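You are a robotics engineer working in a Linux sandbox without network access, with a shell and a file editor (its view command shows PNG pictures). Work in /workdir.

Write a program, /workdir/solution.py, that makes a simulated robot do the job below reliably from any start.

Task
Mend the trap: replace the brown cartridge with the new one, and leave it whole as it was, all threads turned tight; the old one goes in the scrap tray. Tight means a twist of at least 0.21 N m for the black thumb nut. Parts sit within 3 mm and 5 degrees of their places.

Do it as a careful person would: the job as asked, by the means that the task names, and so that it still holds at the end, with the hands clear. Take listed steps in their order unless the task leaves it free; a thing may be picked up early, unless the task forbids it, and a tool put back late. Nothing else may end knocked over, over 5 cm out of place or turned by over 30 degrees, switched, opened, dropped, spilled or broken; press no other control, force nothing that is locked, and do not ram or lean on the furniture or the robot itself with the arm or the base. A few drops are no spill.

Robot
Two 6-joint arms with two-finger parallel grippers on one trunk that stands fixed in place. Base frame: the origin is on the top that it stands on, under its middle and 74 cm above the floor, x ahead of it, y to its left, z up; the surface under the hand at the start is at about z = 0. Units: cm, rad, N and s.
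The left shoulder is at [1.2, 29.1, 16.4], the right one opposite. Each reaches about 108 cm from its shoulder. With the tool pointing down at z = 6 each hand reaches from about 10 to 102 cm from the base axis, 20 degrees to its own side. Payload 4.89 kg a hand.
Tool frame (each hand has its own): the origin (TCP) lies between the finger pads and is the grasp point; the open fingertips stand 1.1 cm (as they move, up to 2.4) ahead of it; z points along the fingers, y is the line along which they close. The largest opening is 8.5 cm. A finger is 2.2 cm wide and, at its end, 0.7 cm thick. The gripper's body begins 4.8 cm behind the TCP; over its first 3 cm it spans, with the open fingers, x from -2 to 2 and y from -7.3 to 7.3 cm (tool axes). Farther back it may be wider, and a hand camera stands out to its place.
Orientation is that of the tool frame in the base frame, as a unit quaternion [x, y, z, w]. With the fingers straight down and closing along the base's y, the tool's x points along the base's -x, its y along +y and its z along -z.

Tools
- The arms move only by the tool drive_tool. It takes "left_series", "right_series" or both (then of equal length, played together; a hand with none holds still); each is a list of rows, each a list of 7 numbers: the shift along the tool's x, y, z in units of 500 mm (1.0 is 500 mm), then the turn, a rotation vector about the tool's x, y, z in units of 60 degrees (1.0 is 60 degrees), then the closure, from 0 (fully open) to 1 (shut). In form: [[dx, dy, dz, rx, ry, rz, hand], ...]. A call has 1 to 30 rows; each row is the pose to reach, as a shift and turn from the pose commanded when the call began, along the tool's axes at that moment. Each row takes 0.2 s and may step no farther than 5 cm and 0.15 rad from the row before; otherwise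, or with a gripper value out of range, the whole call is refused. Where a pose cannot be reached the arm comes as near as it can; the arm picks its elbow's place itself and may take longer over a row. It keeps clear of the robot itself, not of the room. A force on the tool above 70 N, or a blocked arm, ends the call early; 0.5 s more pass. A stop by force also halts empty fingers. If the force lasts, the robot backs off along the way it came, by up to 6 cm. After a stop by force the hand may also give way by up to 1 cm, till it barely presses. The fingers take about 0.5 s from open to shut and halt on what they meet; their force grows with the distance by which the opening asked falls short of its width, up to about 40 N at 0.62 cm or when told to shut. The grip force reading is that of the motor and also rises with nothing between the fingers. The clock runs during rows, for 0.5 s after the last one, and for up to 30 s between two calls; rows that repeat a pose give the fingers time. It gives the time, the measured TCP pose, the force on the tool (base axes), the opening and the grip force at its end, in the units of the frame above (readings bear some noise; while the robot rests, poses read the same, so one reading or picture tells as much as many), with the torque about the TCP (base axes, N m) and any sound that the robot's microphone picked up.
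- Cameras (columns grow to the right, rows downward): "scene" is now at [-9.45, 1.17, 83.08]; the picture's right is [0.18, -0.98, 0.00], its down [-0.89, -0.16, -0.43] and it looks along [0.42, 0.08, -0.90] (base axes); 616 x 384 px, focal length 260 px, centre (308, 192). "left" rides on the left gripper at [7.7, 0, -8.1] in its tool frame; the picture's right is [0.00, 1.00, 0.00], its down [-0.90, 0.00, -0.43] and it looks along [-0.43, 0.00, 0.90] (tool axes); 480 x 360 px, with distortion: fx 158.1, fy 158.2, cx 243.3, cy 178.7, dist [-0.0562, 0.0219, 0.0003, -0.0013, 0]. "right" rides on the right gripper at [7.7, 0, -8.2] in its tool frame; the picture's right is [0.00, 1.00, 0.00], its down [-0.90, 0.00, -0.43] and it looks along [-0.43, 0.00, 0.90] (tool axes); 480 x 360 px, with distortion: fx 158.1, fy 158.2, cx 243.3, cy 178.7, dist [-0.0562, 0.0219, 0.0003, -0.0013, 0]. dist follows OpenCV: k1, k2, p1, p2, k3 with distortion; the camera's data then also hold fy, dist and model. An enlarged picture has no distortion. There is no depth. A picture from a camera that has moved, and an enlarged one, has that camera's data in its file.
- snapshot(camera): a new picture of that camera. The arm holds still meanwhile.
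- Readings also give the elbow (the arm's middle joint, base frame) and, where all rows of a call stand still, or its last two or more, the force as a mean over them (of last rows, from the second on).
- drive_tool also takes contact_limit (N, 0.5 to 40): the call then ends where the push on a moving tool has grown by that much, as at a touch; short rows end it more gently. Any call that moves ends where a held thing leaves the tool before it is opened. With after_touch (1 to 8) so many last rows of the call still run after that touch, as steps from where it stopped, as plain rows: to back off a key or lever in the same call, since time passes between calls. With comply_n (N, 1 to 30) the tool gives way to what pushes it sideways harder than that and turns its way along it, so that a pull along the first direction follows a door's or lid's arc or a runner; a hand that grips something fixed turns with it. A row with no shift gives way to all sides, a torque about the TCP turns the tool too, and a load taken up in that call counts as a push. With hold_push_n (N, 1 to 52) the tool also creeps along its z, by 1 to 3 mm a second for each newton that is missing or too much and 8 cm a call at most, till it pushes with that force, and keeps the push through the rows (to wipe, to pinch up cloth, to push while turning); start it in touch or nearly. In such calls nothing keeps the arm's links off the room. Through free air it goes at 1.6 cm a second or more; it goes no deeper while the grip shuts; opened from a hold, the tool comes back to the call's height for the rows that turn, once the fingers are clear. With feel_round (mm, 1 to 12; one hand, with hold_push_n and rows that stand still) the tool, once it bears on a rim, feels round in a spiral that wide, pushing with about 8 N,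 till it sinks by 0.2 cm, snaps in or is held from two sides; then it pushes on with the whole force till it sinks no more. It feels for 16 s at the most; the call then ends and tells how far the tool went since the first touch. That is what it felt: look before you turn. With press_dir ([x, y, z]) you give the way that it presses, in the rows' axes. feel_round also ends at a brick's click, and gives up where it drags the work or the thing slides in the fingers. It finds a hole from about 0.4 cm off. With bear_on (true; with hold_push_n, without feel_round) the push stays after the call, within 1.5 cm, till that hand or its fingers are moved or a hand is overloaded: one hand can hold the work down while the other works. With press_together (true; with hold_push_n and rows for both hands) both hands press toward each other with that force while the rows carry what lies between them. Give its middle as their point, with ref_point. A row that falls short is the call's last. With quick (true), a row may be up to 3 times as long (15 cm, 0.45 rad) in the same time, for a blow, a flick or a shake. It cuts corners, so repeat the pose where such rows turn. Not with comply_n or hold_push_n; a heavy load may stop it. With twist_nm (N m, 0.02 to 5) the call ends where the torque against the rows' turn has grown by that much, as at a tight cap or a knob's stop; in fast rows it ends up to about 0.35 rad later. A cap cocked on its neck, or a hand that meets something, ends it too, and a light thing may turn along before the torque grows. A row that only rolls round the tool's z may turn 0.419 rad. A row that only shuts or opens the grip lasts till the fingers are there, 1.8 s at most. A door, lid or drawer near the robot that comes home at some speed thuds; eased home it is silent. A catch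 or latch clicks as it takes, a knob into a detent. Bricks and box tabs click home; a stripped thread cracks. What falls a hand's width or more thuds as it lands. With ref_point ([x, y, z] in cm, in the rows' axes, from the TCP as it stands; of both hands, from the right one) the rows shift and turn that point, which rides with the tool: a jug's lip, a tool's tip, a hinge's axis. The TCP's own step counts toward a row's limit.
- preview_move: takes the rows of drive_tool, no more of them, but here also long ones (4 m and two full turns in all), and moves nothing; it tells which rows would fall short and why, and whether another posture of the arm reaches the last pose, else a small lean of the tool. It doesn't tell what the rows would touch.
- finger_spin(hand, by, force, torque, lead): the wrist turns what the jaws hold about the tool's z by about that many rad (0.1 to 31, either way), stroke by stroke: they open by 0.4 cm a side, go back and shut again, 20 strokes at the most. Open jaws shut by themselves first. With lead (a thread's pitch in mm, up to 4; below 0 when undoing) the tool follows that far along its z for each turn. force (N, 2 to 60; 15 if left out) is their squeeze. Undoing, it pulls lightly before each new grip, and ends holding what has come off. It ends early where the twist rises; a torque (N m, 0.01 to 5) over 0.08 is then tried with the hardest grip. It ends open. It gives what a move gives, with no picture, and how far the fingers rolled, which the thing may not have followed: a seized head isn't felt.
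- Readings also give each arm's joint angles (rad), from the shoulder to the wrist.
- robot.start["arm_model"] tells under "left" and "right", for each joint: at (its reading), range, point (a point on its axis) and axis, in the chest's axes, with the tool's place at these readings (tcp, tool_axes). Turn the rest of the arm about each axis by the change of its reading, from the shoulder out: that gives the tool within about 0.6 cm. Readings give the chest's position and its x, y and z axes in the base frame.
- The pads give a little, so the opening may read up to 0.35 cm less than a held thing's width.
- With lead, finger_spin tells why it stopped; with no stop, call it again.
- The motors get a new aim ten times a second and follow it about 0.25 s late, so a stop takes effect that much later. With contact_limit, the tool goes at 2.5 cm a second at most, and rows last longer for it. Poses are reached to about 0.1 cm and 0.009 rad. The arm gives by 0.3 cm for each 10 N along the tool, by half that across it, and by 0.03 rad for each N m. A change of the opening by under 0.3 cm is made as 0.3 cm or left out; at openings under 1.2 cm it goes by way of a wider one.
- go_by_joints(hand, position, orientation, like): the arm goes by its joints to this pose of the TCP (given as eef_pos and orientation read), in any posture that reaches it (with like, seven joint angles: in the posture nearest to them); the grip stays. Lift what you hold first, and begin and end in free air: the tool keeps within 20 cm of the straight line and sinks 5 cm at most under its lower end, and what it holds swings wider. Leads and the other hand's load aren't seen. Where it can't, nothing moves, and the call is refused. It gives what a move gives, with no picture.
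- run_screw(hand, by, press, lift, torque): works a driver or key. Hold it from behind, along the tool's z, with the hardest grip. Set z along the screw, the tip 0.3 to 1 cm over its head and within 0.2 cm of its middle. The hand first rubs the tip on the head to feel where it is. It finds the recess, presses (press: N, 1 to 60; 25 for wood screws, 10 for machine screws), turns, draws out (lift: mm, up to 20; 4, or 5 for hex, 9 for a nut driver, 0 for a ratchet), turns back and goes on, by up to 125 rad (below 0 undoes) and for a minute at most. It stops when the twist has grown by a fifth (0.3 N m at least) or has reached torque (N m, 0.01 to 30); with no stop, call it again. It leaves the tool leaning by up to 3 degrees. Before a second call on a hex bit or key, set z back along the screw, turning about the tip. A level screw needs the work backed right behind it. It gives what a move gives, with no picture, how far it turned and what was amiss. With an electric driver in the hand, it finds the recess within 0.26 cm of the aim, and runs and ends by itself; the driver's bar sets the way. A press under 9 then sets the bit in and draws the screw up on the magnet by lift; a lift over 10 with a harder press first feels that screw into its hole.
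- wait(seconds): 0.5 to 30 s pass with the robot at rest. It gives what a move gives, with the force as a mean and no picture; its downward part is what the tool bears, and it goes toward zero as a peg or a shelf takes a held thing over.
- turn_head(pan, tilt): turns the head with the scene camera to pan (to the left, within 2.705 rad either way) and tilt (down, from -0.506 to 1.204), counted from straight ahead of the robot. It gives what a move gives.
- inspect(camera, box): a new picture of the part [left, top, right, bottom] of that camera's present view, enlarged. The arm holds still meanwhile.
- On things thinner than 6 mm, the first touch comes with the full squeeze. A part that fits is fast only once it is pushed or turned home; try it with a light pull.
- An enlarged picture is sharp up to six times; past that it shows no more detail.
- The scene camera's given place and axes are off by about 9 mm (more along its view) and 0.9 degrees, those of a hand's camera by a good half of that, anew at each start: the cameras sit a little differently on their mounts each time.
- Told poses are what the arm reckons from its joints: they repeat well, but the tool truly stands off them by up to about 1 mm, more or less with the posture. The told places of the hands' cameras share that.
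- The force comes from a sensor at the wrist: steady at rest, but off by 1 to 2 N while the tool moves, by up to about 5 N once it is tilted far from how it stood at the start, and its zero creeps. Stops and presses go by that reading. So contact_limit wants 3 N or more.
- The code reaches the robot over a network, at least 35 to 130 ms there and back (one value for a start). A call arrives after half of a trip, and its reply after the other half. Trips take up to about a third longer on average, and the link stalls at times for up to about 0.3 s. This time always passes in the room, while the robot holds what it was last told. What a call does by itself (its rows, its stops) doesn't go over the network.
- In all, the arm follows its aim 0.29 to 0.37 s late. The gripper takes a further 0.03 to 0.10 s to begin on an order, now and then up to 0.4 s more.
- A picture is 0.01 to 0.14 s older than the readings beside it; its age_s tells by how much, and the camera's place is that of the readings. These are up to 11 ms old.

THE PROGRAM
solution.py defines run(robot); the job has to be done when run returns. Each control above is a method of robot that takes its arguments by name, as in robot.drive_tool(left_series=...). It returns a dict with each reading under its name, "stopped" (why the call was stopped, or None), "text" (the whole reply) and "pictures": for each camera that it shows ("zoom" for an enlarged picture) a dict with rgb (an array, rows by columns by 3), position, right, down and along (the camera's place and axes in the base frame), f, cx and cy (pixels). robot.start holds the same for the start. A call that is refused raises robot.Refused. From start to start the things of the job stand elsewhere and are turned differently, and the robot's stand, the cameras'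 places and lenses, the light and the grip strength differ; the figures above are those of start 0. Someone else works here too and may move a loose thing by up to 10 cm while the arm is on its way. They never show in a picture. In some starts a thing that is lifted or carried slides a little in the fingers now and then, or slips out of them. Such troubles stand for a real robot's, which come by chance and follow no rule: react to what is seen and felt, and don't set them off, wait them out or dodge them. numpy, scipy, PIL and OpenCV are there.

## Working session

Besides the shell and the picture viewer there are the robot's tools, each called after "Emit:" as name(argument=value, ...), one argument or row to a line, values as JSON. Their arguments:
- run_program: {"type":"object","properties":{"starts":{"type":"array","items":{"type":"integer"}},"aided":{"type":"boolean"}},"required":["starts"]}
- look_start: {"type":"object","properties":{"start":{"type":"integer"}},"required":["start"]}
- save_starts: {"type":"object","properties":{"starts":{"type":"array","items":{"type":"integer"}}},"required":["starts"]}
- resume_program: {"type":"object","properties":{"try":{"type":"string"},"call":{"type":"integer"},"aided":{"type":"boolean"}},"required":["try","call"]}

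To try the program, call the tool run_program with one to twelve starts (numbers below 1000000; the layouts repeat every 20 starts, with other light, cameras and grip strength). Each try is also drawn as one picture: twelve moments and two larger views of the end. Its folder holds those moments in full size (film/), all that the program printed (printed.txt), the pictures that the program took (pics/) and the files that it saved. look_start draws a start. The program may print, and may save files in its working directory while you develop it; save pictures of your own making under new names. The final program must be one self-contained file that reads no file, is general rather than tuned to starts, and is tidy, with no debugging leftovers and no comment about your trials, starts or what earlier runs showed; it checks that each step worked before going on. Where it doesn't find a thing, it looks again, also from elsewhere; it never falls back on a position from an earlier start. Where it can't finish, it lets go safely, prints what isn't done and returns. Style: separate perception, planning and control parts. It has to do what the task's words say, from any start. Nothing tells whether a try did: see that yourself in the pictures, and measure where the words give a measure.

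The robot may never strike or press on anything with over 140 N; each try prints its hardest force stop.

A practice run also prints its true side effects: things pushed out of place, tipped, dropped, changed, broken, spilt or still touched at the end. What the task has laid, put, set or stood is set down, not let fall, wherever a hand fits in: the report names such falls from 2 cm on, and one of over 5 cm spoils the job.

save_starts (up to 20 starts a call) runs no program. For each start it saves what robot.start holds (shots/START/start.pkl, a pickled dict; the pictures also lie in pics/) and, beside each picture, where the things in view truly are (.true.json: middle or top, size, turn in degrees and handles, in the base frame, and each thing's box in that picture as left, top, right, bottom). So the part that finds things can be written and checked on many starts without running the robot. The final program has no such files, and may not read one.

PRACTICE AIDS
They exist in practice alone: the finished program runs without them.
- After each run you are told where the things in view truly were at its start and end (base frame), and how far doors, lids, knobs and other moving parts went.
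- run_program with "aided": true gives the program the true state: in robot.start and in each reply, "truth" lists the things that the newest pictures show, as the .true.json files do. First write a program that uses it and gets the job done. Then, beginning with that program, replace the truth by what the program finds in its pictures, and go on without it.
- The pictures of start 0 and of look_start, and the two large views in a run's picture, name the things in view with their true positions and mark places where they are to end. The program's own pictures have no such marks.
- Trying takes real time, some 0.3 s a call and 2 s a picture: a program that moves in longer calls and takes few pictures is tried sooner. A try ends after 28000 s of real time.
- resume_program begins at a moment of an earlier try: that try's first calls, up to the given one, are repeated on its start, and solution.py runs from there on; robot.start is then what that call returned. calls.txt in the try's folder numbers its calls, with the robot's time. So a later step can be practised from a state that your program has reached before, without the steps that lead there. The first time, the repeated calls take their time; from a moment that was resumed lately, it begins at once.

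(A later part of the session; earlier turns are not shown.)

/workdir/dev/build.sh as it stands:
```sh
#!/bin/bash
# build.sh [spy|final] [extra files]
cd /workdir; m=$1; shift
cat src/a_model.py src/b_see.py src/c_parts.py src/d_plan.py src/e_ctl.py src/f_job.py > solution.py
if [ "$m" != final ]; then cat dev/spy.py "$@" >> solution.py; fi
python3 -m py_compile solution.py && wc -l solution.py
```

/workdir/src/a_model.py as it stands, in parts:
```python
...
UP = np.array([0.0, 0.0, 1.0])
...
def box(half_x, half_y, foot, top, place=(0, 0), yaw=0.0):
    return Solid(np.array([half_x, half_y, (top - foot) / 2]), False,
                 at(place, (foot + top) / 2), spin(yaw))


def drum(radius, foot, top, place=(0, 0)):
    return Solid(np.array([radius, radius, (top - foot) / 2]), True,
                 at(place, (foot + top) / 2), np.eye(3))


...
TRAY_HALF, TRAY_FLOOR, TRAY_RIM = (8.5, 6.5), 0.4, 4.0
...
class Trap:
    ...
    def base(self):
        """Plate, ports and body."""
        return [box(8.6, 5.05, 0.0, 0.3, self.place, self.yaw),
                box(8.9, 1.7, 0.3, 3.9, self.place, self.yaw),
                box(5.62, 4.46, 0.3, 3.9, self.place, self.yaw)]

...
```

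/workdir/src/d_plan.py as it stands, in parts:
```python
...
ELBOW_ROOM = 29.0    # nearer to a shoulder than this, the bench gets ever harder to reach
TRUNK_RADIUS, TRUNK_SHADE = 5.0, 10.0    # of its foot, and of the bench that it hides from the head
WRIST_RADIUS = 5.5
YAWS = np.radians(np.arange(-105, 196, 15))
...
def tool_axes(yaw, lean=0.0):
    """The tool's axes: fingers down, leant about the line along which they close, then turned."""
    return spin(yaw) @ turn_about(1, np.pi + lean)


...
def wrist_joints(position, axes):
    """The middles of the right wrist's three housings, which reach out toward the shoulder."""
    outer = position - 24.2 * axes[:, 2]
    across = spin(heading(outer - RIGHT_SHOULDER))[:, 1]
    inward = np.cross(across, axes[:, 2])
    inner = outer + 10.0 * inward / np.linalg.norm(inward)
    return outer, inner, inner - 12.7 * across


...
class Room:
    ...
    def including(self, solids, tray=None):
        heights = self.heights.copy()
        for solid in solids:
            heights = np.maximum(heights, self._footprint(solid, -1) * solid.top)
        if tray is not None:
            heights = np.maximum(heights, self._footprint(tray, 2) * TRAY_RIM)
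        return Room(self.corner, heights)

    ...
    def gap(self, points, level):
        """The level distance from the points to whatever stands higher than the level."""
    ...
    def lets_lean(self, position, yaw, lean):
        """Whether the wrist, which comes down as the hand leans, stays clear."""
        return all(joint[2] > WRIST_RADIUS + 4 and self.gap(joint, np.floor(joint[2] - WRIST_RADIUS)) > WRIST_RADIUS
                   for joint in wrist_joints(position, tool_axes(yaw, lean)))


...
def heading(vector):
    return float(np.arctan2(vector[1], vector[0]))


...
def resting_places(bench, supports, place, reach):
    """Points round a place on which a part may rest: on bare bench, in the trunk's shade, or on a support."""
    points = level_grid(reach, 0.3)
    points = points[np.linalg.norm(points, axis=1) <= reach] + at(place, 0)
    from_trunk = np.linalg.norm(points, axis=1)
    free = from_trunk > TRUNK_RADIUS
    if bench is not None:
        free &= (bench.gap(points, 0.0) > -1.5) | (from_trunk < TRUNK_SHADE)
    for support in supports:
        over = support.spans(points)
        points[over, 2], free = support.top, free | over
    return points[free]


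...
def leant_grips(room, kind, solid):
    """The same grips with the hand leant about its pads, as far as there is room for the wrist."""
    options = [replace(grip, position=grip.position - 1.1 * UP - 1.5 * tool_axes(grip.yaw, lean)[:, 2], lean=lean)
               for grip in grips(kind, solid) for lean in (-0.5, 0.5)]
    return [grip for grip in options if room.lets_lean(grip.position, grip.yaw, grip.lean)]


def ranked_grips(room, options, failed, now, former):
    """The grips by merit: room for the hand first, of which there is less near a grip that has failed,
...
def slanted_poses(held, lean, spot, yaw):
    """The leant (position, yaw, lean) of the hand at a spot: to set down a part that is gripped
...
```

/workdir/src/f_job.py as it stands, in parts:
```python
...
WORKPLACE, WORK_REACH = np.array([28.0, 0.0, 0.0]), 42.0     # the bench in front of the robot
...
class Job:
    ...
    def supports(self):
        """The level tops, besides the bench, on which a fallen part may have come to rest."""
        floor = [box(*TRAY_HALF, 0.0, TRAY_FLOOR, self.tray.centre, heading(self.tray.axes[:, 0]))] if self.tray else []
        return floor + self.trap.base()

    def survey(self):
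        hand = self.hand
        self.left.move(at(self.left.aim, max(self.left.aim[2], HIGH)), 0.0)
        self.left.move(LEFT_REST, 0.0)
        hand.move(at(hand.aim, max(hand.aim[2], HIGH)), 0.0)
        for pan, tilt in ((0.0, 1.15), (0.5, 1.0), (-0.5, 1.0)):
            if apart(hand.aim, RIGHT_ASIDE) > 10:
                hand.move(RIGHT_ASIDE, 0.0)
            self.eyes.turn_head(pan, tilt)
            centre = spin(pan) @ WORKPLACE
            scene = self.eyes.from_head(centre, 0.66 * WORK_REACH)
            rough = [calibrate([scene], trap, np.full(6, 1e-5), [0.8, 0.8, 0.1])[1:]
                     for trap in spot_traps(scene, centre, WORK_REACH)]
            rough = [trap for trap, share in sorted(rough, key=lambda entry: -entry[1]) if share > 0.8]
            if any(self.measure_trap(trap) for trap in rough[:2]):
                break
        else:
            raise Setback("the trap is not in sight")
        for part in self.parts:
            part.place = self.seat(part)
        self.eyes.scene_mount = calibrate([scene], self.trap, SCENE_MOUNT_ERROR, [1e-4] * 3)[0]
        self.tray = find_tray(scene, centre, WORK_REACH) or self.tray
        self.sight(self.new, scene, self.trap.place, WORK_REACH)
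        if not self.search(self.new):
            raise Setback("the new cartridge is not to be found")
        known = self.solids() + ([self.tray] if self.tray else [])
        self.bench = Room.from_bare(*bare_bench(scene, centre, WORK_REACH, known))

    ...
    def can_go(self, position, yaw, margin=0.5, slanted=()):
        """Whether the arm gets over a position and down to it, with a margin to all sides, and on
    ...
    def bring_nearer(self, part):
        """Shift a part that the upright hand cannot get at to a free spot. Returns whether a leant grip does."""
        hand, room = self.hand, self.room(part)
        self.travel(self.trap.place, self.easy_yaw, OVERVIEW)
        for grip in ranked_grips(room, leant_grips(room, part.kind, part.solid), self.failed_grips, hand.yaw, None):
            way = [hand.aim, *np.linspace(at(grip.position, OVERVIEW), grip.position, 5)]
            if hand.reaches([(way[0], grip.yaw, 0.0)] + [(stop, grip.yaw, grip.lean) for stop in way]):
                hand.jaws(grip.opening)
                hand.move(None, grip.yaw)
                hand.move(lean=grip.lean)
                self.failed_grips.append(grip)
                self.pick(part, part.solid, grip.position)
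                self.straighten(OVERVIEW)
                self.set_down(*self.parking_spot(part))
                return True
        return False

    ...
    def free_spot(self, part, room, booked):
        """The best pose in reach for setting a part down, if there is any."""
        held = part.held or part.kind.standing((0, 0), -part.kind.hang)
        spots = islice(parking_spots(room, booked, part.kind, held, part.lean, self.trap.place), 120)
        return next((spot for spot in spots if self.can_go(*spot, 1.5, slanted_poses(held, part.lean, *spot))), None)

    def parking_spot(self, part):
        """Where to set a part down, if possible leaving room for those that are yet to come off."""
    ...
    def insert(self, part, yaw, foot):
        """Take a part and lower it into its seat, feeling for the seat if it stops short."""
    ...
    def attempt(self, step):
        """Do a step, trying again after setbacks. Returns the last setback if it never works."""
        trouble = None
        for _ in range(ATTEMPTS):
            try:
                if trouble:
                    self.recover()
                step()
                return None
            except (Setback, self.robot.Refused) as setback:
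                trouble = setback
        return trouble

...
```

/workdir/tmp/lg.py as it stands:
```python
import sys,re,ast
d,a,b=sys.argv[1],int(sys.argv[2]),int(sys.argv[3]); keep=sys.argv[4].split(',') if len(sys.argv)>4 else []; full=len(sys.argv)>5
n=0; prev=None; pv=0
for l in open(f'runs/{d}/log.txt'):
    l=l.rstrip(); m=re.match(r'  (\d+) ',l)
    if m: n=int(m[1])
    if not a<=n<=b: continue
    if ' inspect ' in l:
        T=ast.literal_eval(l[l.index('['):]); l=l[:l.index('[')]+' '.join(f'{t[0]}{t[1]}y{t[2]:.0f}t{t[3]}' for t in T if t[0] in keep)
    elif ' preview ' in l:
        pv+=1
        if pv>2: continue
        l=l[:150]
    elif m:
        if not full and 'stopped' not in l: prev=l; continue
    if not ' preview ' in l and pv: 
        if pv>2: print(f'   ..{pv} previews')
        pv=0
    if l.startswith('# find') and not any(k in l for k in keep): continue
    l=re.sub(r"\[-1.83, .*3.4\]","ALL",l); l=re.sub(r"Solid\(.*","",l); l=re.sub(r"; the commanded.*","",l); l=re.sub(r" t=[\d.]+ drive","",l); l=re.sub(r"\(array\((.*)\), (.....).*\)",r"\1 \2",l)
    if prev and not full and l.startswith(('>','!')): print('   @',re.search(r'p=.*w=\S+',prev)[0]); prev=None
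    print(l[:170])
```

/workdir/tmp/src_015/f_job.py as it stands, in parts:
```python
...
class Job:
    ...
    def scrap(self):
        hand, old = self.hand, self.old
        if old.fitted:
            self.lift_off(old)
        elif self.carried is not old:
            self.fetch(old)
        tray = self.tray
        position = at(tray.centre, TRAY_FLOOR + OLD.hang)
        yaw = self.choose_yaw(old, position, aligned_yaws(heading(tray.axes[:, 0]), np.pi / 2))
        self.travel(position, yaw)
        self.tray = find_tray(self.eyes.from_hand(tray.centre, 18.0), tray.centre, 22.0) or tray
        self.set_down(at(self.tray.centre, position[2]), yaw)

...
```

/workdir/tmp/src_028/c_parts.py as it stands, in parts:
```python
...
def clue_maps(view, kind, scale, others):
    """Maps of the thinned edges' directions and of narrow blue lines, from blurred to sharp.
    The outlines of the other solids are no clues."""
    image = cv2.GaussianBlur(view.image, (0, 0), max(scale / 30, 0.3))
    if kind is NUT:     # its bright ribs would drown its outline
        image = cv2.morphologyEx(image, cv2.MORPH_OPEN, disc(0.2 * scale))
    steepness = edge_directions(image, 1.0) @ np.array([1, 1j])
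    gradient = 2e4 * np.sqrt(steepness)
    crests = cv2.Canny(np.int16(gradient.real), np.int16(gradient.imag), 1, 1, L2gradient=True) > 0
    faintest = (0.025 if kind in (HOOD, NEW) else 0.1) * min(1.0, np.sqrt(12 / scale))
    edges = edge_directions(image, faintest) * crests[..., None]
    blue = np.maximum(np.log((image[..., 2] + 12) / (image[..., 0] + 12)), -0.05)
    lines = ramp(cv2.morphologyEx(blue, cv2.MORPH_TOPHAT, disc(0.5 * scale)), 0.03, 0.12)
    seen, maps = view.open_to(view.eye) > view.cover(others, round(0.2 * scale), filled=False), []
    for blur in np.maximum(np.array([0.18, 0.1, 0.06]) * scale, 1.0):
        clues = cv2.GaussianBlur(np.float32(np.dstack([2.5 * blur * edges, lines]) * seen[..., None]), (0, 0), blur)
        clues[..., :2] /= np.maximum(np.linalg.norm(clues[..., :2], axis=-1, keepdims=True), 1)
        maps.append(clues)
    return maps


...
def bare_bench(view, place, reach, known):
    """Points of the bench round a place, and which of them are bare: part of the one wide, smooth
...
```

Emit:
run_program(
  starts=[69,63,64,65,67,70],
  aided=true,
)

```text
start 69: the program ran to its end; ended at 391 s after 352 calls; force stops 0; side effects: none; picture: runs/031_start69/film.png
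truly, at the start (base frame, cm): new cartridge middle [11.8, -12.2, 2.8], turned -94.0 degrees; clear trap hood middle [23.5, 0.0, 6.8], turned -90.0 degrees; red clamp bar middle [23.5, 0.0, 10.9], turned -90.0 degrees; black thumb nut middle [23.5, 4.4, 12.4], turned -90.0 degrees; black thumb nut middle [23.5, -4.4, 12.4], turned -90.0 degrees; brown cartridge middle [23.5, 0.0, 6.1], turned -90.0 degrees; scrap tray top [25.5, 24.0, 0.4], turned -90.0 degrees; leaflet middle [45.8, 1.9, 13.3], turned -91.0 degrees; cream stem knob middle [38.5, -25.0, 2.8], turned 90.0 degrees; cream stem knob middle [38.5, -31.0, 2.8], turned 90.0 degrees; scrap tray middle [25.5, 24.0, 2.0], turned -90.0 degrees; cream stem knob middle [31.9, -25.0, 2.8], turned -90.0 degrees; cream stem knob middle [31.9, -31.0, 2.8], turned -90.0 degrees; fittings board middle [28.5, -28.0, 1.5], turned -90.0 degrees; centring ring middle [27.9, -25.0, 1.8], turned -90.0 degrees; centring ring middle [27.9, -31.0, 1.8], turned -90.0 degrees
truly, at the end (base frame, cm): new cartridge middle [11.8, -12.2, 2.8], turned -94.0 degrees; clear trap hood middle [26.5, -15.1, 3.5], turned 135.0 degrees; red clamp bar middle [13.6, 10.1, 0.6], turned 90.0 degrees; black thumb nut middle [31.5, 10.0, 0.9], turned 143.0 degrees; black thumb nut middle [25.5, 13.0, 0.9], turned 58.0 degrees; brown cartridge middle [25.5, 24.0, 3.2], turned -90.0 degrees; scrap tray top [25.5, 24.0, 0.4], turned -90.0 degrees; leaflet middle [45.8, 1.9, 13.3], turned -91.0 degrees; cream stem knob middle [31.9, -25.0, 2.8], turned -90.0 degrees; hose nipple middle [23.3, -25.0, 2.6], turned -90.0 degrees; knurled union nut middle [18.5, -24.7, 1.9], turned -90.0 degrees; scrap tray middle [25.5, 24.0, 2.0], turned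 -90.0 degrees; centring ring middle [27.9, -25.0, 1.8], turned -90.0 degrees; cream stem knob middle [38.5, -25.0, 2.8], turned 90.0 degrees; fittings board middle [28.5, -28.0, 1.5], turned -90.0 degrees; cream stem knob middle [31.9, -31.0, 2.8], turned -90.0 degrees
dge no plant
nut no plant
bar no plant
ood no plant

start 63: the program ran to its end; ended at 556 s after 729 calls; force stops 0; side effects: none; picture: runs/031_start63/film.png
truly, at the start (base frame, cm): new cartridge middle [31.8, -22.0, 2.8], turned -147.0 degrees; clear trap hood middle [28.5, -5.0, 6.8], turned -90.0 degrees; red clamp bar middle [28.5, -5.0, 10.9], turned -90.0 degrees; black thumb nut middle [28.5, -0.6, 12.4], turned -90.0 degrees; black thumb nut middle [28.5, -9.4, 12.4], turned -90.0 degrees; brown cartridge middle [28.5, -5.0, 6.1], turned -90.0 degrees; scrap tray top [30.5, 19.0, 0.4], turned -90.0 degrees; leaflet middle [51.9, 2.8, 13.3], turned -86.0 degrees; cream stem knob middle [43.5, -30.0, 2.8], turned 90.0 degrees; cream stem knob middle [43.5, -36.0, 2.8], turned 90.0 degrees; cream stem knob middle [36.9, -30.0, 2.8], turned -90.0 degrees; cream stem knob middle [36.9, -36.0, 2.8], turned -90.0 degrees; fittings board middle [33.5, -33.0, 1.5], turned -90.0 degrees; centring ring middle [32.9, -30.0, 1.8], turned -90.0 degrees; centring ring middle [32.9, -36.0, 1.8], turned -90.0 degrees; hose nipple middle [28.3, -30.0, 2.6], turned -90.0 degrees
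truly, at the end (base frame, cm): new cartridge middle [31.8, -22.0, 2.8], turned -147.0 degrees; clear trap hood middle [17.5, -5.0, 3.5], turned 117.0 degrees; red clamp bar middle [16.5, 8.1, 0.6], turned -180.0 degrees; black thumb nut middle [37.5, -14.9, 0.9], turned 150.0 degrees; black thumb nut middle [28.5, 8.0, 0.9], turned 70.0 degrees; brown cartridge middle [30.5, 19.1, 3.2], turned -90.0 degrees; scrap tray top [30.5, 19.0, 0.4], turned -90.0 degrees; leaflet middle [51.9, 2.8, 13.3], turned -86.0 degrees; hose nipple middle [28.3, -30.0, 2.6], turned -90.0 degrees; cream stem knob middle [36.9, -30.0, 2.8], turned -90.0 degrees; knurled union nut middle [23.5, -29.7, 1.9], turned -90.0 degrees; scrap tray middle [30.5, 19.0, 2.0], turned -90.0 degrees; centring ring middle [32.9, -30.0, 1.8], turned -90.0 degrees; cream stem knob middle [43.5, -30.0, 2.8], turned 90.0 degrees; fittings board middle [33.5, -33.0, 1.5], turned -90.0 degrees; blanking plug middle [28.3, -36.0, 2.6], turned -90.0 degrees
bar no plant
ood [10.0, 15.0] ok 0
nut no plant
dge no plant

start 64: the program ran to its end; ended at 799 s after 666 calls; force stops 0; side effects: none; picture: runs/031_start64/film.png
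truly, at the start (base frame, cm): new cartridge middle [39.4, -5.3, 2.8], turned 163.0 degrees; clear trap hood middle [28.5, -5.0, 6.8], turned -90.0 degrees; red clamp bar middle [28.5, -5.0, 10.9], turned -90.0 degrees; black thumb nut middle [28.5, -0.6, 12.4], turned -90.0 degrees; black thumb nut middle [28.5, -9.4, 12.4], turned -90.0 degrees; brown cartridge middle [28.5, -5.0, 6.1], turned -90.0 degrees; scrap tray top [30.5, 19.0, 0.4], turned -90.0 degrees; leaflet middle [59.4, -13.8, 13.3], turned -93.0 degrees; scrap tray middle [30.5, 19.0, 2.0], turned -90.0 degrees; cream stem knob middle [43.5, -30.0, 2.8], turned 90.0 degrees; cream stem knob middle [36.9, -30.0, 2.8], turned -90.0 degrees; cream stem knob middle [43.5, -36.0, 2.8], turned 90.0 degrees; cream stem knob middle [36.9, -36.0, 2.8], turned -90.0 degrees; fittings board middle [33.5, -33.0, 1.5], turned -90.0 degrees; centring ring middle [32.9, -30.0, 1.8], turned -90.0 degrees
truly, at the end (base frame, cm): new cartridge middle [38.5, -5.0, 2.8], turned -33.0 degrees; clear trap hood middle [17.5, -5.0, 3.5], turned 88.0 degrees; red clamp bar middle [36.6, -18.0, 0.6], turned -180.0 degrees; black thumb nut middle [18.6, 6.0, 0.9], turned 74.0 degrees; black thumb nut middle [38.5, 6.0, 0.9], turned -53.0 degrees; brown cartridge middle [30.4, 19.1, 3.2], turned -90.0 degrees; scrap tray top [30.5, 19.0, 0.4], turned -90.0 degrees; cream stem knob middle [36.9, -30.0, 2.8], turned -90.0 degrees; hose nipple middle [28.3, -30.0, 2.6], turned -90.0 degrees; leaflet middle [59.4, -13.8, 13.3], turned -93.0 degrees; knurled union nut middle [23.5, -29.7, 1.9], turned -90.0 degrees; scrap tray middle [30.5, 19.0, 2.0], turned -90.0 degrees; centring ring middle [32.9, -30.0, 1.8], turned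 -90.0 degrees; cream stem knob middle [43.5, -30.0, 2.8], turned 90.0 degrees; fittings board middle [33.5, -33.0, 1.5], turned -90.0 degrees; cream stem knob middle [36.9, -36.0, 2.8], turned -90.0 degrees
nut [14.0, -20.0] ok 0
dge [7.0, 15.0] ok 0
ood [12.0, 16.0] ok 0
bar no plant

start 65: the program ran to its end; ended at 774 s after 673 calls; force stops 0; side effects: none; picture: runs/031_start65/film.png
truly, at the start (base frame, cm): new cartridge middle [6.6, -11.2, 2.8], turned 131.0 degrees; clear trap hood middle [28.5, -5.0, 6.8], turned -90.0 degrees; red clamp bar middle [28.5, -5.0, 10.9], turned -90.0 degrees; black thumb nut middle [28.5, -0.6, 12.4], turned -90.0 degrees; black thumb nut middle [28.5, -9.4, 12.4], turned -90.0 degrees; brown cartridge middle [28.5, -5.0, 6.1], turned -90.0 degrees; scrap tray top [30.5, 19.0, 0.4], turned -90.0 degrees; leaflet middle [61.1, 6.5, 13.3], turned -92.0 degrees; cream stem knob middle [43.5, -30.0, 2.8], turned 90.0 degrees; cream stem knob middle [43.5, -36.0, 2.8], turned 90.0 degrees; cream stem knob middle [36.9, -30.0, 2.8], turned -90.0 degrees; cream stem knob middle [36.9, -36.0, 2.8], turned -90.0 degrees; fittings board middle [33.5, -33.0, 1.5], turned -90.0 degrees; centring ring middle [32.9, -30.0, 1.8], turned -90.0 degrees; centring ring middle [32.9, -36.0, 1.8], turned -90.0 degrees; leaflet middle [61.9, -62.0, 13.3], turned -90.0 degrees
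truly, at the end (base frame, cm): new cartridge middle [30.5, -19.0, 2.8], turned 116.0 degrees; clear trap hood middle [17.6, -5.0, 3.5], turned 76.0 degrees; red clamp bar middle [40.6, -10.0, 0.6], turned 90.0 degrees; black thumb nut middle [18.6, 6.1, 0.9], turned 60.0 degrees; black thumb nut middle [38.5, 3.0, 0.9], turned 40.0 degrees; brown cartridge middle [30.4, 19.1, 3.2], turned -90.0 degrees; scrap tray top [30.5, 19.0, 0.4], turned -90.0 degrees; knurled union nut middle [23.5, -29.7, 1.9], turned -90.0 degrees; hose nipple middle [28.3, -30.0, 2.6], turned -90.0 degrees; scrap tray middle [30.5, 19.0, 2.0], turned -90.0 degrees; centring ring middle [32.9, -30.0, 1.8], turned -90.0 degrees; cream stem knob middle [36.9, -30.0, 2.8], turned -90.0 degrees
dge [11.0, 16.0] ok 0
bar no plant
nut [12.0, 18.0] ok 0
ood [11.0, 17.0] ok 0

start 67: the program ran to its end; ended at 632 s after 514 calls; force stops 0; side effects: none; picture: runs/031_start67/film.png
truly, at the start (base frame, cm): new cartridge middle [23.5, 12.3, 2.8], turned -87.0 degrees; clear trap hood middle [23.5, 0.0, 6.8], turned -90.0 degrees; red clamp bar middle [23.5, 0.0, 10.9], turned -90.0 degrees; black thumb nut middle [23.5, 4.4, 12.4], turned -90.0 degrees; black thumb nut middle [23.5, -4.4, 12.4], turned -90.0 degrees; brown cartridge middle [23.5, 0.0, 6.1], turned -90.0 degrees; scrap tray top [25.5, 24.0, 0.4], turned -90.0 degrees; leaflet middle [51.6, 8.7, 13.3], turned -75.0 degrees; cream stem knob middle [38.5, -25.0, 2.8], turned 90.0 degrees; cream stem knob middle [31.9, -25.0, 2.8], turned -90.0 degrees; cream stem knob middle [38.5, -31.0, 2.8], turned 90.0 degrees
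truly, at the end (base frame, cm): new cartridge middle [23.5, 12.3, 2.8], turned -87.0 degrees; clear trap hood middle [34.5, 0.1, 3.5], turned -60.0 degrees; red clamp bar middle [31.5, -13.1, 0.6], turned -180.0 degrees; black thumb nut middle [14.6, 4.9, 0.9], turned 141.0 degrees; black thumb nut middle [35.5, -7.1, 0.9], turned -46.0 degrees; brown cartridge middle [25.5, 24.0, 3.2], turned -90.0 degrees; scrap tray top [25.5, 24.0, 0.4], turned -90.0 degrees; leaflet middle [51.6, 8.7, 13.3], turned -75.0 degrees; cream stem knob middle [31.9, -25.0, 2.8], turned -90.0 degrees; hose nipple middle [23.3, -25.0, 2.6], turned -90.0 degrees; knurled union nut middle [18.5, -24.7, 1.9], turned -90.0 degrees; scrap tray middle [25.5, 24.0, 2.0], turned -90.0 degrees; centring ring middle [27.9, -25.0, 1.8], turned -90.0 degrees; cream stem knob middle [38.5, -25.0, 2.8], turned 90.0 degrees; fittings board middle [28.5, -28.0, 1.5], turned -90.0 degrees; cream stem knob middle [31.9, -31.0, 2.8], turned -90.0 degrees
bar no plant
ood [9.0, -1.0] ok 1
nut [12.0, -18.0] ok 0
dge no plant
['312:the hand cannot get at the hood']

start 70: the program ran to its end; ended at 529 s after 508 calls; force stops 0; side effects: none; picture: runs/031_start70/film.png
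truly, at the start (base frame, cm): new cartridge middle [26.2, -15.5, 2.8], turned 112.0 degrees; clear trap hood middle [23.5, 0.0, 6.8], turned -90.0 degrees; red clamp bar middle [23.5, 0.0, 10.9], turned -90.0 degrees; black thumb nut middle [23.5, 4.4, 12.4], turned -90.0 degrees; black thumb nut middle [23.5, -4.4, 12.4], turned -90.0 degrees; brown cartridge middle [23.5, 0.0, 6.1], turned -90.0 degrees; scrap tray top [25.5, 24.0, 0.4], turned -90.0 degrees; cream stem knob middle [38.5, -25.0, 2.8], turned 90.0 degrees; cream stem knob middle [38.5, -31.0, 2.8], turned 90.0 degrees; leaflet middle [51.8, 2.8, 13.3], turned -96.0 degrees; cream stem knob middle [31.9, -25.0, 2.8], turned -90.0 degrees; cream stem knob middle [31.9, -31.0, 2.8], turned -90.0 degrees; fittings board middle [28.5, -28.0, 1.5], turned -90.0 degrees; leaflet middle [56.9, -57.0, 13.3], turned -90.0 degrees; centring ring middle [27.9, -25.0, 1.8], turned -90.0 degrees; centring ring middle [27.9, -31.0, 1.8], turned -90.0 degrees
truly, at the end (base frame, cm): new cartridge middle [26.2, -15.5, 2.8], turned 112.0 degrees; clear trap hood middle [34.5, 1.9, 3.5], turned -106.0 degrees; red clamp bar middle [33.4, -10.0, 0.6], turned 90.0 degrees; black thumb nut middle [14.5, 5.0, 0.9], turned 142.0 degrees; black thumb nut middle [25.5, 13.0, 0.9], turned 60.0 degrees; brown cartridge middle [25.2, 24.0, 3.2], turned -90.0 degrees; scrap tray top [25.5, 24.0, 0.4], turned -90.0 degrees; leaflet middle [51.8, 2.8, 13.3], turned -96.0 degrees; cream stem knob middle [31.9, -25.0, 2.8], turned -90.0 degrees; hose nipple middle [23.3, -25.0, 2.6], turned -90.0 degrees; knurled union nut middle [18.5, -24.7, 1.9], turned -90.0 degrees; scrap tray middle [25.5, 24.0, 2.0], turned -90.0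 degrees; centring ring middle [27.9, -25.0, 1.8], turned -90.0 degrees; cream stem knob middle [38.5, -25.0, 2.8], turned 90.0 degrees; fittings board middle [28.5, -28.0, 1.5], turned -90.0 degrees; cream stem knob middle [31.9, -31.0, 2.8], turned -90.0 degrees
ood [11.0, 16.0] ok 1
bar no plant
dge no plant
nut no plant
['307:the fingers did not get hold of the hood']
```

```bash
cd /workdir; grep -c bring_nearer runs/031_*/log.txt; python3 tmp/lg.py 031_start67 285 345 hood | cut -c1-170 | head -40; python3 tmp/lg.py 031_start70 265 345 hood | cut -c1-200 | head -60
```

```text
runs/031_start63/log.txt:1
runs/031_start64/log.txt:3
runs/031_start65/log.txt:3
runs/031_start67/log.txt:1
runs/031_start69/log.txt:0
runs/031_start70/log.txt:0
   @ p=[23.63, -0.08, 21.01] j7=-1.79 w=7.55
> pick hood  [35.01, -0.48, 6.22]
  296 11 {'contact_limit': 4.0} p=[9.5, -2.01, 6.25] j7=-1.54 w=5.81 F=[0.0, 0.0, 0.5] Tz=0.02 ["stopped in row 9 (right hand): the force on the tool changed by as much a
   @ p=[9.49, -1.99, 21.01] j7=-1.21 w=7.51
> take_upright hood
> fetch hood
= choose hood  -> [17.0, -1.0, 6.0] 0.00 w7.5 r0
  305 inspect right hood[9.0, -1.5, 3.5]y-45t0
   @ p=[16.97, -1.07, 20.99] j7=0.99 w=7.51
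> refresh
# find hood 75 0.17 [16.0, -0.45, 2.9] z[-0.01, 1.0, 0.0] err 7.08 tilt 0 0.1s
# find hood 5017 0.54 [9.0, -1.54, 3.5] z[0.0, 0.0, 1.0] err 0.04 tilt 0 1.1s
# find hood 75 0.17 [16.0, -0.45, 2.9] z[-0.01, 1.0, 0.0] err 7.08 tilt 0 0.1s
# find hood 5017 0.54 [9.0, -1.54, 3.5] z[0.0, 0.0, 1.0] err 0.04 tilt 0 1.0s
= choose hood  -> [9.0, -1.5, 6.0] -0.52 w7.5 r0
  309 inspect right hood[9.0, -1.5, 3.5]y-45t0
   @ p=[8.98, -1.55, 21.01] j7=1.69 w=7.51
> refresh
# find hood 75 0.23 [8.94, -1.49, 3.5] z[0.0, 0.0, 1.0] err 0.06 tilt 0 0.1s
# find hood 4309 0.27 [15.68, 0.11, 2.9] z[0.0, -1.0, 0.0] err 6.87 tilt 0 1.0s
# find hood 75 0.23 [8.94, -1.49, 3.5] z[0.0, 0.0, 1.0] err 0.06 tilt 0 0.1s
# find hood 4309 0.27 [15.68, 0.11, 2.9] z[0.0, -1.0, 0.0] err 6.87 tilt 0 1.0s
  312 inspect right hood[9.0, -1.5, 3.5]y-45t0
# find hood 75 0.05 [8.91, -1.47, 3.5] z[0.0, 0.0, 1.0] err 0.09 tilt 0 0.1s
   @ p=[8.98, -1.57, 12.98] j7=1.69 w=7.51
! SETBACK the hand cannot get at the hood
> recover
   @ p=[8.95, -1.57, 21.04] j7=1.69 w=7.51
> take_upright hood
> search hood
  319 inspect right hood[9.0, -1.5, 3.5]y-45t0
# find hood 75 0.52 [9.12, -1.59, 3.5] z[0.0, 0.0, 1.0] err 0.15 tilt 0 0.1s
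# find hood 10819 0.52 [9.13, -1.6, 3.5] z[0.0, 0.0, 1.0] err 0.16 tilt 0 2.0s
   @ p=[9.0, -1.57, 25.98] j7=-1.29 w=7.51
> fetch hood
= choose hood  -> [9.1, -1.6, 6.0] 2.62 w7.5 r0
  324 inspect right hood[9.0, -1.5, 3.5]y-45t0
   @ p=[9.13, -1.61, 21.02] j7=-1.47 w=7.51
> refresh
# find hood 75 0.58 [9.12, -1.56, 3.5] z[0.0, 0.0, 1.0] err 0.14 tilt 0 0.1s
  268 inspect right hood[11.3, 15.7, 3.5]y135t0
   @ p=[18.1, 11.46, 20.97] j7=-0.47 w=7.56
> refresh
# find hood 75 0.08 [18.27, 13.14, 2.9] z[-1.0, -0.01, 0.0] err 7.42 tilt 0 0.1s
# find hood 5017 0.58 [11.11, 15.72, 3.5] z[0.0, 0.0, 1.0] err 0.19 tilt 0 1.0s
# find hood 75 0.08 [18.27, 13.14, 2.9] z[-1.0, -0.01, 0.0] err 7.42 tilt 0 0.1s
# find hood 5017 0.58 [11.11, 15.72, 3.5] z[0.0, 0.0, 1.0] err 0.19 tilt 0 1.0s
  269 preview right hand would fall short: row 2, 3, 4, 5, 6, 7, 8, 9, 10, 11, 12, 13, 14 (row 2: the arm would meet the other arm; short by 1.5 cm an
  270 preview right hand would fall short: row 3, 4, 5, 6, 7, 8, 9, 10, 11, 12, 13, 14, 15 (row 3: the arm would meet the other arm; short by 2.2 cm a
   ..24 previews
= choose hood  -> None
  294 preview right hand would fall short: row 4, 5, 6, 7, 8 (row 4: the arm would meet the other arm; short by 3.3 cm and 0.0 rad; no clear posture r
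  295 preview right hand would fall short: row 4, 5, 6, 7, 8 (row 4: the arm would meet the other arm; short by 3.1 cm and 0.0 rad; no clear posture r
   ..5 previews
   @ p=[23.46, 0.02, 21.04] j7=0.85 w=7.56
> pick hood  [11.8, 15.54, 6.22]
   @ p=[11.74, 15.56, 6.2] j7=1.25 w=0.0
! SETBACK the fingers did not get hold of the hood
> recover
   @ p=[11.82, 15.49, 21.01] j7=1.50 w=0.0
> take_upright hood
> search hood
  316 inspect right hood[5.1, 11.0, 3.5]y134t0
# find hood 75 0.06 [11.9, 16.87, 3.5] z[0.0, 0.0, 1.0] err 8.99 tilt 0 0.1s
# find hood 10095 0.52 [5.02, 10.94, 3.5] z[0.0, 0.0, 1.0] err 0.10 tilt 0 1.7s
   @ p=[11.9, 15.5, 26.0] j7=-1.22 w=0.0
> fetch hood
= choose hood  -> [5.0, 10.9, 6.0] 3.40 w7.5 r0
  322 inspect right hood[5.1, 11.0, 3.5]y134t0
   @ p=[5.12, 10.91, 21.02] j7=-2.07 w=7.52
> refresh
# find hood 75 0.5 [5.05, 10.92, 3.5] z[0.0, 0.0, 1.0] err 0.10 tilt 0 0.1s
# find hood 3918 0.5 [5.05, 10.92, 3.5] z[0.0, 0.0, 1.0] err 0.10 tilt 0 0.9s
# find hood 75 0.5 [5.05, 10.92, 3.5] z[0.0, 0.0, 1.0] err 0.10 tilt 0 0.1s
# find hood 3918 0.5 [5.05, 10.92, 3.5] z[0.0, 0.0, 1.0] err 0.10 tilt 0 0.8s
  325 inspect right hood[5.1, 11.0, 3.5]y134t0
# find hood 75 0.73 [5.1, 10.94, 3.5] z[0.0, 0.0, 1.0] err 0.06 tilt 0 0.1s
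   @ p=[5.11, 10.95, 13.02] j7=-2.07 w=7.52
> pick hood  [5.1, 10.94, 6.0]
= parking_spot hood -> [34.43137714,  1.9992902 ,  6.        ] -0.78
   @ p=[5.14, 10.99, 6.08] j7=-2.07 w=5.76
> set_down [34.43, 2.0, 6.0] -0.79
> release [34.43, 2.0, 6.0] -0.79
  337 11 {'contact_limit': 4.0} p=[34.46, 1.91, 6.07] j7=1.53 w=5.76 F=[-0.2, 0.6, 0.4] Tz=0.0 ["stopped in row 7 (right hand): the force on the tool changed by as much a
RESULT None
   @ p=[34.43, 1.93, 11.46] j7=1.53 w=7.56
> lay_aside clamp bar
= choose clamp bar  -> [14.0, 11.2, 2.5] -1.56 w4.1 r2
  344 preview right hand would fall short: row 6, 7, 8, 9, 10, 11, 12, 13, 14, 15, 16 (row 6: the arm would meet the other arm; short by 1.9 cm and 0.
= choose clamp bar  -> [12.6, 11.4, 2.5] 1.58 w4.1 r2
```

```bash
cd /workdir; cat src/b_see.py; dev/build.sh final; awk 'length>115{print FILENAME":"FNR": "length}' src/*.py; cat > tmp/unused.py <<'E'
import ast,re,collections
s=open('/workdir/solution.py').read(); t=ast.parse(s)
use=collections.Counter()
for n in ast.walk(t):
    if isinstance(n,ast.Name) and isinstance(n.ctx,ast.Load): use[n.id]+=1
    if isinstance(n,ast.Attribute) and isinstance(n.ctx,ast.Load): use[n.attr]+=1
for n in ast.walk(t):
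    if isinstance(n,(ast.FunctionDef,ast.ClassDef)) and not use[n.name] and not n.name.startswith('__'): print('unused def',n.name)
    if isinstance(n,ast.Attribute) and isinstance(n.ctx,ast.Store) and not use[n.attr]: print('unused attr',n.attr)
    if isinstance(n,ast.alias) and not use[n.asname or n.name]: print('unused import',n.name)
    if isinstance(n,ast.FunctionDef):
        loads={m.id for m in ast.walk(n) if isinstance(m,ast.Name) and isinstance(m.ctx,ast.Load)}
        for m in ast.walk(n):
            nm=m.id if isinstance(m,ast.Name) and isinstance(m.ctx,ast.Store) else m.arg if isinstance(m,ast.arg) else None
            if nm and nm not in loads and nm not in('_','self','cls'): print('unused local',n.name,nm)
for n in t.body:
    if isinstance(n,ast.Assign):
        for m in ast.walk(n.targets[0]):
            if isinstance(m,ast.Name) and not use[m.id]: print('unused const',m.id)
import builtins
defined={m.id for m in ast.walk(t) if isinstance(m,ast.Name) and isinstance(m.ctx,ast.Store)}|{m.arg for m in ast.walk(t) if isinstance(m,ast.arg)}|{m.name for m in ast.walk(t) if isinstance(m,(ast.FunctionDef,ast.ClassDef,ast.ExceptHandler))}|{m.asname or m.name for m in ast.walk(t) if isinstance(m,ast.alias)}|set(dir(builtins))
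print('undefined',{m.id for m in ast.walk(t) if isinstance(m,ast.Name)}-defined)
E
python3 tmp/unused.py
```

```text
# ======================================================================================
# Perception
# ======================================================================================

HAND_MOUNT_ERROR = np.array([0.4] * 3 + [0.012] * 3)
SCENE_MOUNT_ERROR = np.array([1.0] * 3 + [0.016] * 3)


class View:
    """An undistorted picture with its camera; hiders are solids that block the sight."""

    def __init__(self, picture, mount=np.zeros(6), hiders=()):
        self.told_eye = np.array(picture["position"], float)
        self.told_axes = np.array([picture[key] for key in ("right", "down", "along")], float)
        self.focal = float(picture["f"])
        self.middle = np.array([picture["cx"], picture["cy"]], float)
        self.image = white_balanced(cv2.GaussianBlur(np.float32(picture["rgb"]), (0, 0), 0.8))
        self.hiders = list(hiders)
        self.remount(mount)

    def remount(self, mount):
        """Correct the told camera by a shift and a rotation vector, both in its own axes."""
        self.eye = self.told_eye + mount[:3] @ self.told_axes
        self.axes = Rotation.from_rotvec(mount[3:]).as_matrix() @ self.told_axes

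    def project(self, points):
        local = (points - self.eye) @ self.axes.T
        return local[..., :2] / np.maximum(local[..., 2:], 0.5) * self.focal + self.middle

    def scale(self, point):
        """Pixels per cm at a point."""
        return self.focal / max((point - self.eye) @ self.axes[2], 0.5)

    def sample(self, pixels, image=None, border=cv2.BORDER_REPLICATE):
        image = self.image if image is None else image
        if not pixels.size:
            return np.zeros(pixels.shape[:-1] + image.shape[2:], image.dtype)
        grid = np.float32(pixels).reshape(len(pixels), -1, 2)
        values = cv2.remap(image, grid, None, cv2.INTER_LINEAR, borderMode=border)
        return values.reshape(pixels.shape[:-1] + image.shape[2:])

    def cover(self, solids, margin=3, filled=True):
        """The mask of the pixels that the solids, or only their outlines, cover."""
        mask = np.zeros(self.image.shape[:2], np.uint8)
        for solid in solids:
            hull = cv2.convexHull(np.int32(np.round(self.project(solid.corners()))))
            if filled:
                cv2.fillConvexPoly(mask, hull, 1)
            cv2.polylines(mask, [hull], True, 1, 2 * margin + 1)
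        return mask

    def open_to(self, target, others=()):
        """The mask of the pixels where nothing stands before the target point."""
        reach = np.linalg.norm(target - self.eye)
        nearer = [s for s in others if np.linalg.norm(s.centre - self.eye) < reach]
        mask = 1 - self.cover(self.hiders + nearer)
        mask[:3] = mask[-3:] = mask[:, :3] = mask[:, -3:] = 0
        return mask

    def shows(self, pixels, mask):
        """Which pixels lie in the mask; those outside the picture count as its border."""
        columns, rows = np.moveaxis(np.clip(np.round(pixels), 0, np.array(mask.shape[::-1]) - 1).astype(int), -1, 0)
        return mask[rows, columns] > 0

    def takes_in(self, solid, others):
        """Whether the view would show nearly all of the solid."""
        return self.shows(self.project(solid.corners()), self.open_to(solid.centre, others)).mean() > 0.8

    def from_above(self, place, reach, z, scale):
        """The level plane at height z round a place: its points, their colours, which are seen."""
        steps = np.arange(-reach, reach, 1 / scale)
        x, y = np.meshgrid(place[0] + steps, place[1] + steps, indexing="ij")
        points = np.stack([x, y, np.full_like(x, z)], axis=-1)
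        pixels = self.project(points)
        blur = 0.45 * self.scale(at(place, z)) / scale
        image = cv2.GaussianBlur(self.image, (0, 0), blur) if blur > 0.8 else self.image
        return points, self.sample(pixels, image), self.shows(pixels, self.open_to(self.eye))


def white_balanced(image):
    """The image with its grey things, which are most of it, made truly grey."""
    pixels = image[::4, ::4].reshape(-1, 3) + 4
    spread = np.ptp(pixels, axis=1) / pixels.max(axis=1)
    grey = pixels[spread <= max(0.3, np.quantile(spread, 0.2))]
    return image / np.median(grey / grey.mean(axis=1, keepdims=True), axis=0).astype(np.float32)


def shares(colours):
    """Red, green and blue as parts of their sum."""
    return np.moveaxis((colours + 3) / (colours + 3).sum(axis=-1, keepdims=True), -1, 0)


def is_red(colours):
    red, green, blue = shares(colours)
    return (red > 0.5) & (green - blue < 0.4 * (red - blue))


def is_yellow(colours):
    red, green, blue = shares(colours)
    return (red - blue > 0.22) & (green - blue > 0.42 * (red - blue))


def edge_directions(image, floor):
    """Per pixel, the cosine and sine of twice the gradient's angle, fading where it is faint."""
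    log = np.log(image + 12)
    du, dv = cv2.Sobel(log, -1, 1, 0) / 8, cv2.Sobel(log, -1, 0, 1) / 8
    field = np.stack([(du * du - dv * dv).sum(-1), (2 * du * dv).sum(-1)], axis=-1)
    return field / ((du * du + dv * dv).sum(-1, keepdims=True) + floor ** 2)


# ---- Fitting solids to edges ----------------------------------------------------------

@dataclass
class Trace:
    """Points on a solid's edges (in its own axes), their pixels and the edges' normals there."""
    points: np.ndarray
    pixels: np.ndarray
    normals: np.ndarray

    def __getitem__(self, keep):
        return Trace(self.points[keep], self.pixels[keep], self.normals[keep])

    def misses(self, view, solid):
        """How far, in pixels, the solid's edges pass by the traced ones."""
        return ((view.project(solid.to_base(self.points)) - self.pixels) * self.normals).sum(axis=1)


def expected_edges(view, solid, mask, outline=True, top=False):
    """Where the solid's outline and the rim of its top show in the view."""
    points, directions, on_outline = solid.edges(view.eye)
    on_top = solid.to_base(points)[:, 2] > solid.top - 0.05
    keep = (on_outline & outline) | (on_top & top)
    points, directions = points[keep], directions[keep]
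    pixels = view.project(solid.to_base(points))
    along = view.project(solid.to_base(points + 0.01 * directions)) - pixels
    normals = along[:, ::-1] * [1, -1] / (np.linalg.norm(along, axis=1, keepdims=True) + 1e-9)
    return Trace(points, pixels, normals)[view.shows(pixels, mask)]


def snapped(view, trace, reach, faintest=0.03):
    """The trace moved onto the nearest clear edges within reach; points with none are left out."""
    steps = np.arange(-reach - 2, reach + 3)
    across = steps[None, :, None, None] * trace.normals[:, None, None]
    along = np.arange(-2, 3)[None, None, :, None] * (trace.normals[:, ::-1] * [1, -1])[:, None, None]
    profiles = view.sample(trace.pixels[:, None, None] + across + along).mean(axis=2)
    level = np.linalg.norm(profiles, axis=-1).mean(axis=1, keepdims=True) + 30
    slope = np.linalg.norm(profiles[:, 2:] - profiles[:, :-2], axis=-1) / level
    before, here, after = slope[:, :-2], slope[:, 1:-1], slope[:, 2:]
    nearness = np.exp(-0.5 * (steps[2:-2] / (0.6 * reach)) ** 2)
    merit = np.minimum(here, 0.25) * nearness * ((here > before) & (here >= after) & (here > faintest))
    best = np.arange(len(merit)), merit.argmax(axis=1)
    bend = np.minimum(before[best] - 2 * here[best] + after[best], -1e-9)
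    offsets = steps[2:-2][best[1]] + np.clip(0.5 * (before[best] - after[best]) / bend, -0.5, 0.5)
    moved = Trace(trace.points, trace.pixels + offsets[:, None] * trace.normals, trace.normals)
    return moved[merit[best] > 0]


def trap_edges(view, solids):
    """The edges of the whole trap that show in the view, by the solid's number."""
    traces = {}
    for number in (0, 2, 4, 5, 6):
        mask = view.open_to(view.eye) * (1 - view.cover(solids[number + 1:]))
        traces[number] = expected_edges(view, solids[number], mask, number >= 4, number <= 4)
    return traces


def slid_into_place(view, traces, reach):
    """The traces shifted and scaled as a whole to where they match the picture's edges best."""
    pixels = np.vstack([trace.pixels for trace in traces.values()])[::2]
    normals = np.vstack([trace.normals for trace in traces.values()])[::2]
    wanted = np.c_[normals[:, 0] ** 2 - normals[:, 1] ** 2, 2 * normals[:, 0] * normals[:, 1]]
    field = edge_directions(cv2.GaussianBlur(view.image, (0, 0), 1.5), 0.02)
    steps = np.linspace(-reach, reach, 2 * int(reach / 2) + 1)
    shifts = np.stack(np.meshgrid(steps, steps), axis=-1).reshape(-1, 2)
    middle, options = pixels.mean(axis=0), []
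    for size in (0.95, 0.975, 1.0, 1.025, 1.05):
        moved = (middle + size * (pixels - middle))[None] + shifts[:, None]
        match = (view.sample(moved, field) * wanted).sum(axis=(1, 2))
        options.append((match.max(), size, shifts[match.argmax()]))
    _, size, shift = max(options, key=lambda option: option[0])
    return {number: Trace(t.points, middle + size * (t.pixels - middle) + shift, t.normals)
            for number, t in traces.items()}


def calibrate(views, trap, mount_error, trap_error):
    """Fit the camera's mount and the trap's pose together to views of the whole trap.

    Returns both, and the share of the trap's edges that the worst view bears out."""
    guess = np.r_[np.zeros(6), trap.place[:2], trap.yaw]
    error = np.r_[mount_error, trap_error]

    def arranged(values):
        for view in views:
            view.remount(values[:6])
        return Trap(at(values[6:8], 0), values[8])

    def residuals(values, found):
        solids = arranged(values).whole()
        return np.concatenate([trace.misses(view, solids[number]) for view, number, trace in found]
                              + [(values - guess) / error])

    values = guess
    for stage, reach in enumerate((7, 7, 4, 3)):
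        solids, found = arranged(values).whole(), []
        for view in views:
            traces = trap_edges(view, solids)
            if sum(len(trace.points) for trace in traces.values()) < 60:
                return values[:6], trap, 0.0
            if stage == 0:
                slack = 2.5 * np.hypot(mount_error[0], trap_error[0])
                traces = slid_into_place(view, traces, min(slack * view.scale(solids[4].centre), 60))
            found += [(view, number, snapped(view, trace, reach)) for number, trace in traces.items()]
        values = least_squares(residuals, values, args=(found,), x_scale=error, loss="cauchy",
                               f_scale=0.25 * reach, max_nfev=30).x
    trap = arranged(values)
    return values[:6], trap, min(trap_support(view, trap) for view in views)


def trap_support(view, trap, numbers=(0, 2, 4, 5, 6), reach=2):
    """The share of the edges of these solids of the whole trap that the view bears out."""
    traces = [trace for number, trace in trap_edges(view, trap.whole()).items() if number in numbers]
    found = sum(len(snapped(view, trace, reach).points) for trace in traces)
    return found / max(sum(len(trace.points) for trace in traces), 1)


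# ---- Coloured things ------------------------------------------------------------------

def coloured_patches(view, place, reach, z, test):
    """The patches of a colour in the plane at height z, the largest first, each as its bounding
    rectangle: middle, length, width and direction."""
    scale = 5
    points, colours, seen = view.from_above(place, reach, z, scale)
    mask = cv2.morphologyEx(np.uint8(test(colours) & seen), cv2.MORPH_CLOSE, np.ones((3, 3)))
    count, labels, stats, _ = cv2.connectedComponentsWithStats(mask)
    patches = []
    for label in 1 + np.argsort(-stats[1:count, cv2.CC_STAT_AREA])[:8]:
        middle, (a, b), angle = cv2.minAreaRect(np.float32(points[labels == label][:, :2]))
        patches.append((at(middle, z), max(a, b), min(a, b), np.radians(angle + 90 * (a < b))))
    return patches


def spot_traps(view, place, reach):
    """Rough poses of what may be the whole trap, going by the red of its bar."""
    patches = coloured_patches(view, place, reach, BAR.seat + BAR.height / 2, is_red)
    return [Trap(at(middle, 0), wrap(yaw - np.pi / 2, np.pi) + np.pi / 2)
            for middle, length, width, yaw in patches if 4.5 < length < 14 and 1.3 < width < 5]


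def find_tray(view, place, reach):
    for middle, length, width, yaw in coloured_patches(view, place, reach, 0.8 * TRAY_RIM, is_yellow):
        if abs(length - 2 * TRAY_HALF[0]) < 2.5 and abs(width - 2 * TRAY_HALF[1]) < 2.5:
            return box(*TRAY_HALF, 0.0, TRAY_RIM, middle, yaw)
    return None
1899 solution.py
src/b_see.py:64: 116
src/c_parts.py:39: 116
src/d_plan.py:107: 116
src/f_job.py:91: 120
src/f_job.py:336: 116
src/f_job.py:412: 117
unused def run
undefined set()
```

```bash
cd /workdir; python3 - <<'E'
import sys,re; sys.path.insert(0,'dev'); from sub import sub
sub('b_see','''        columns, rows = np.moveaxis(np.clip(np.round(pixels), 0, np.array(mask.shape[::-1]) - 1).astype(int), -1, 0)
        return mask[rows, columns] > 0
''','''        pixels = np.clip(np.round(pixels), 0, np.array(mask.shape[::-1]) - 1).astype(int)
        return mask[pixels[..., 1], pixels[..., 0]] > 0
''')
sub('c_parts','''        clues = cv2.GaussianBlur(np.float32(np.dstack([2.5 * blur * edges, lines]) * seen[..., None]), (0, 0), blur)
''','''        clues = np.float32(np.dstack([2.5 * blur * edges, lines]) * seen[..., None])
        clues = cv2.GaussianBlur(clues, (0, 0), blur)
''')
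sub('d_plan','''        return all(joint[2] > WRIST_RADIUS + 4 and self.gap(joint, np.floor(joint[2] - WRIST_RADIUS)) > WRIST_RADIUS
                   for joint in wrist_joints(position, tool_axes(yaw, lean)))
''','''        undersides = wrist_joints(position, tool_axes(yaw, lean)) - WRIST_RADIUS * UP
        return all(point[2] > 4 and self.gap(point, np.floor(point[2])) > WRIST_RADIUS for point in undersides)
''')
sub('d_plan','    return outer, inner, inner - 12.7 * across\n','    return np.array([outer, inner, inner - 12.7 * across])\n')
sub('d_plan','''TRUNK_RADIUS, TRUNK_SHADE = 5.0, 10.0    # of its foot, and of the bench that it hides from the head
''','''TRUNK = drum(3.0, 0.0, 27.0)
TRUNK_FOOT, TRUNK_SHADE = 5.0, 10.0      # radii of its foot, and of the bench that it hides from the head
''')
sub('d_plan','from_trunk > TRUNK_RADIUS','from_trunk > TRUNK_FOOT')
sub('f_job','''        floor = [box(*TRAY_HALF, 0.0, TRAY_FLOOR, self.tray.centre, heading(self.tray.axes[:, 0]))] if self.tray else []
        return floor + self.trap.base()
''','''        tray = self.tray
        floor = [box(*TRAY_HALF, 0.0, TRAY_FLOOR, tray.centre, heading(tray.axes[:, 0]))] if tray else []
        return floor + self.trap.base()
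''')
sub('f_job','bare_bench(scene, centre, WORK_REACH, known))','bare_bench(scene, centre, WORK_REACH, known)).including([TRUNK])')
sub('f_job','''        for grip in ranked_grips(room, leant_grips(room, part.kind, part.solid), self.failed_grips, hand.yaw, None):
''','''        options = leant_grips(room, part.kind, part.solid)
        for grip in ranked_grips(room, options, self.failed_grips, hand.yaw, None):
''')
sub('f_job','''        return next((spot for spot in spots if self.can_go(*spot, 1.5, slanted_poses(held, part.lean, *spot))), None)
''','''        return next((spot for spot in spots
                     if self.can_go(*spot, 1.5, slanted_poses(held, part.lean, *spot))), None)
''')
sub('f_job','''            except (Setback, self.robot.Refused) as setback:
''','''            except (Setback, self.robot.Refused, *UNREADABLE) as setback:
''')
sub('b_see','''SCENE_MOUNT_ERROR = np.array([1.0] * 3 + [0.016] * 3)
''','''SCENE_MOUNT_ERROR = np.array([1.0] * 3 + [0.016] * 3)
UNREADABLE = (ValueError, cv2.error)     # raised by a picture in which nothing can be made out
''')
E
cat dev/measure.py; dev/build.sh spy dev/measure.py
```

```text
def _yaws(self):
    r = self.robot.r.inspect(camera='right', box=[0, 0, 480, 360])
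    n = {int(x['centre'][1] > self.trap.place[1]): x['yaw'] for x in r.get('truth', []) if x['name'] == 'black thumb nut'}
    return [n.get(0), n.get(1)]
def _after(name):
    f = getattr(Job, name)
    def g(self, *a):
        r = f(self, *a); _say('YAWS', name, *[x.side if isinstance(x, Part) else round(x, 2) for x in a], _yaws(self)); return r
    setattr(Job, name, g)
for _n in ('snug', 'level', 'draw_up', 'fasten'): _after(_n)
_check = Job.check
def _check2(self):
    _check(self); h = self.hand; out = []
    self.travel(self.trap.place, self.trap_yaw() - np.pi / 2, OVERVIEW); h.robot.wait(seconds=30); out.append(_yaws(self))
    for nut in self.nuts:
        h.jaws(NUT.opening); T = []
        for k in range(9):
            self.turn_nut(nut, PUSH, step=0.6 * PUSH, rest=0); T.append(round(-100 * h.twist))
            if T[-1] > 32: break
        out.append(T)
    _say('TORQUES', out); print(out)
Job.check = _check2
1997 solution.py
```

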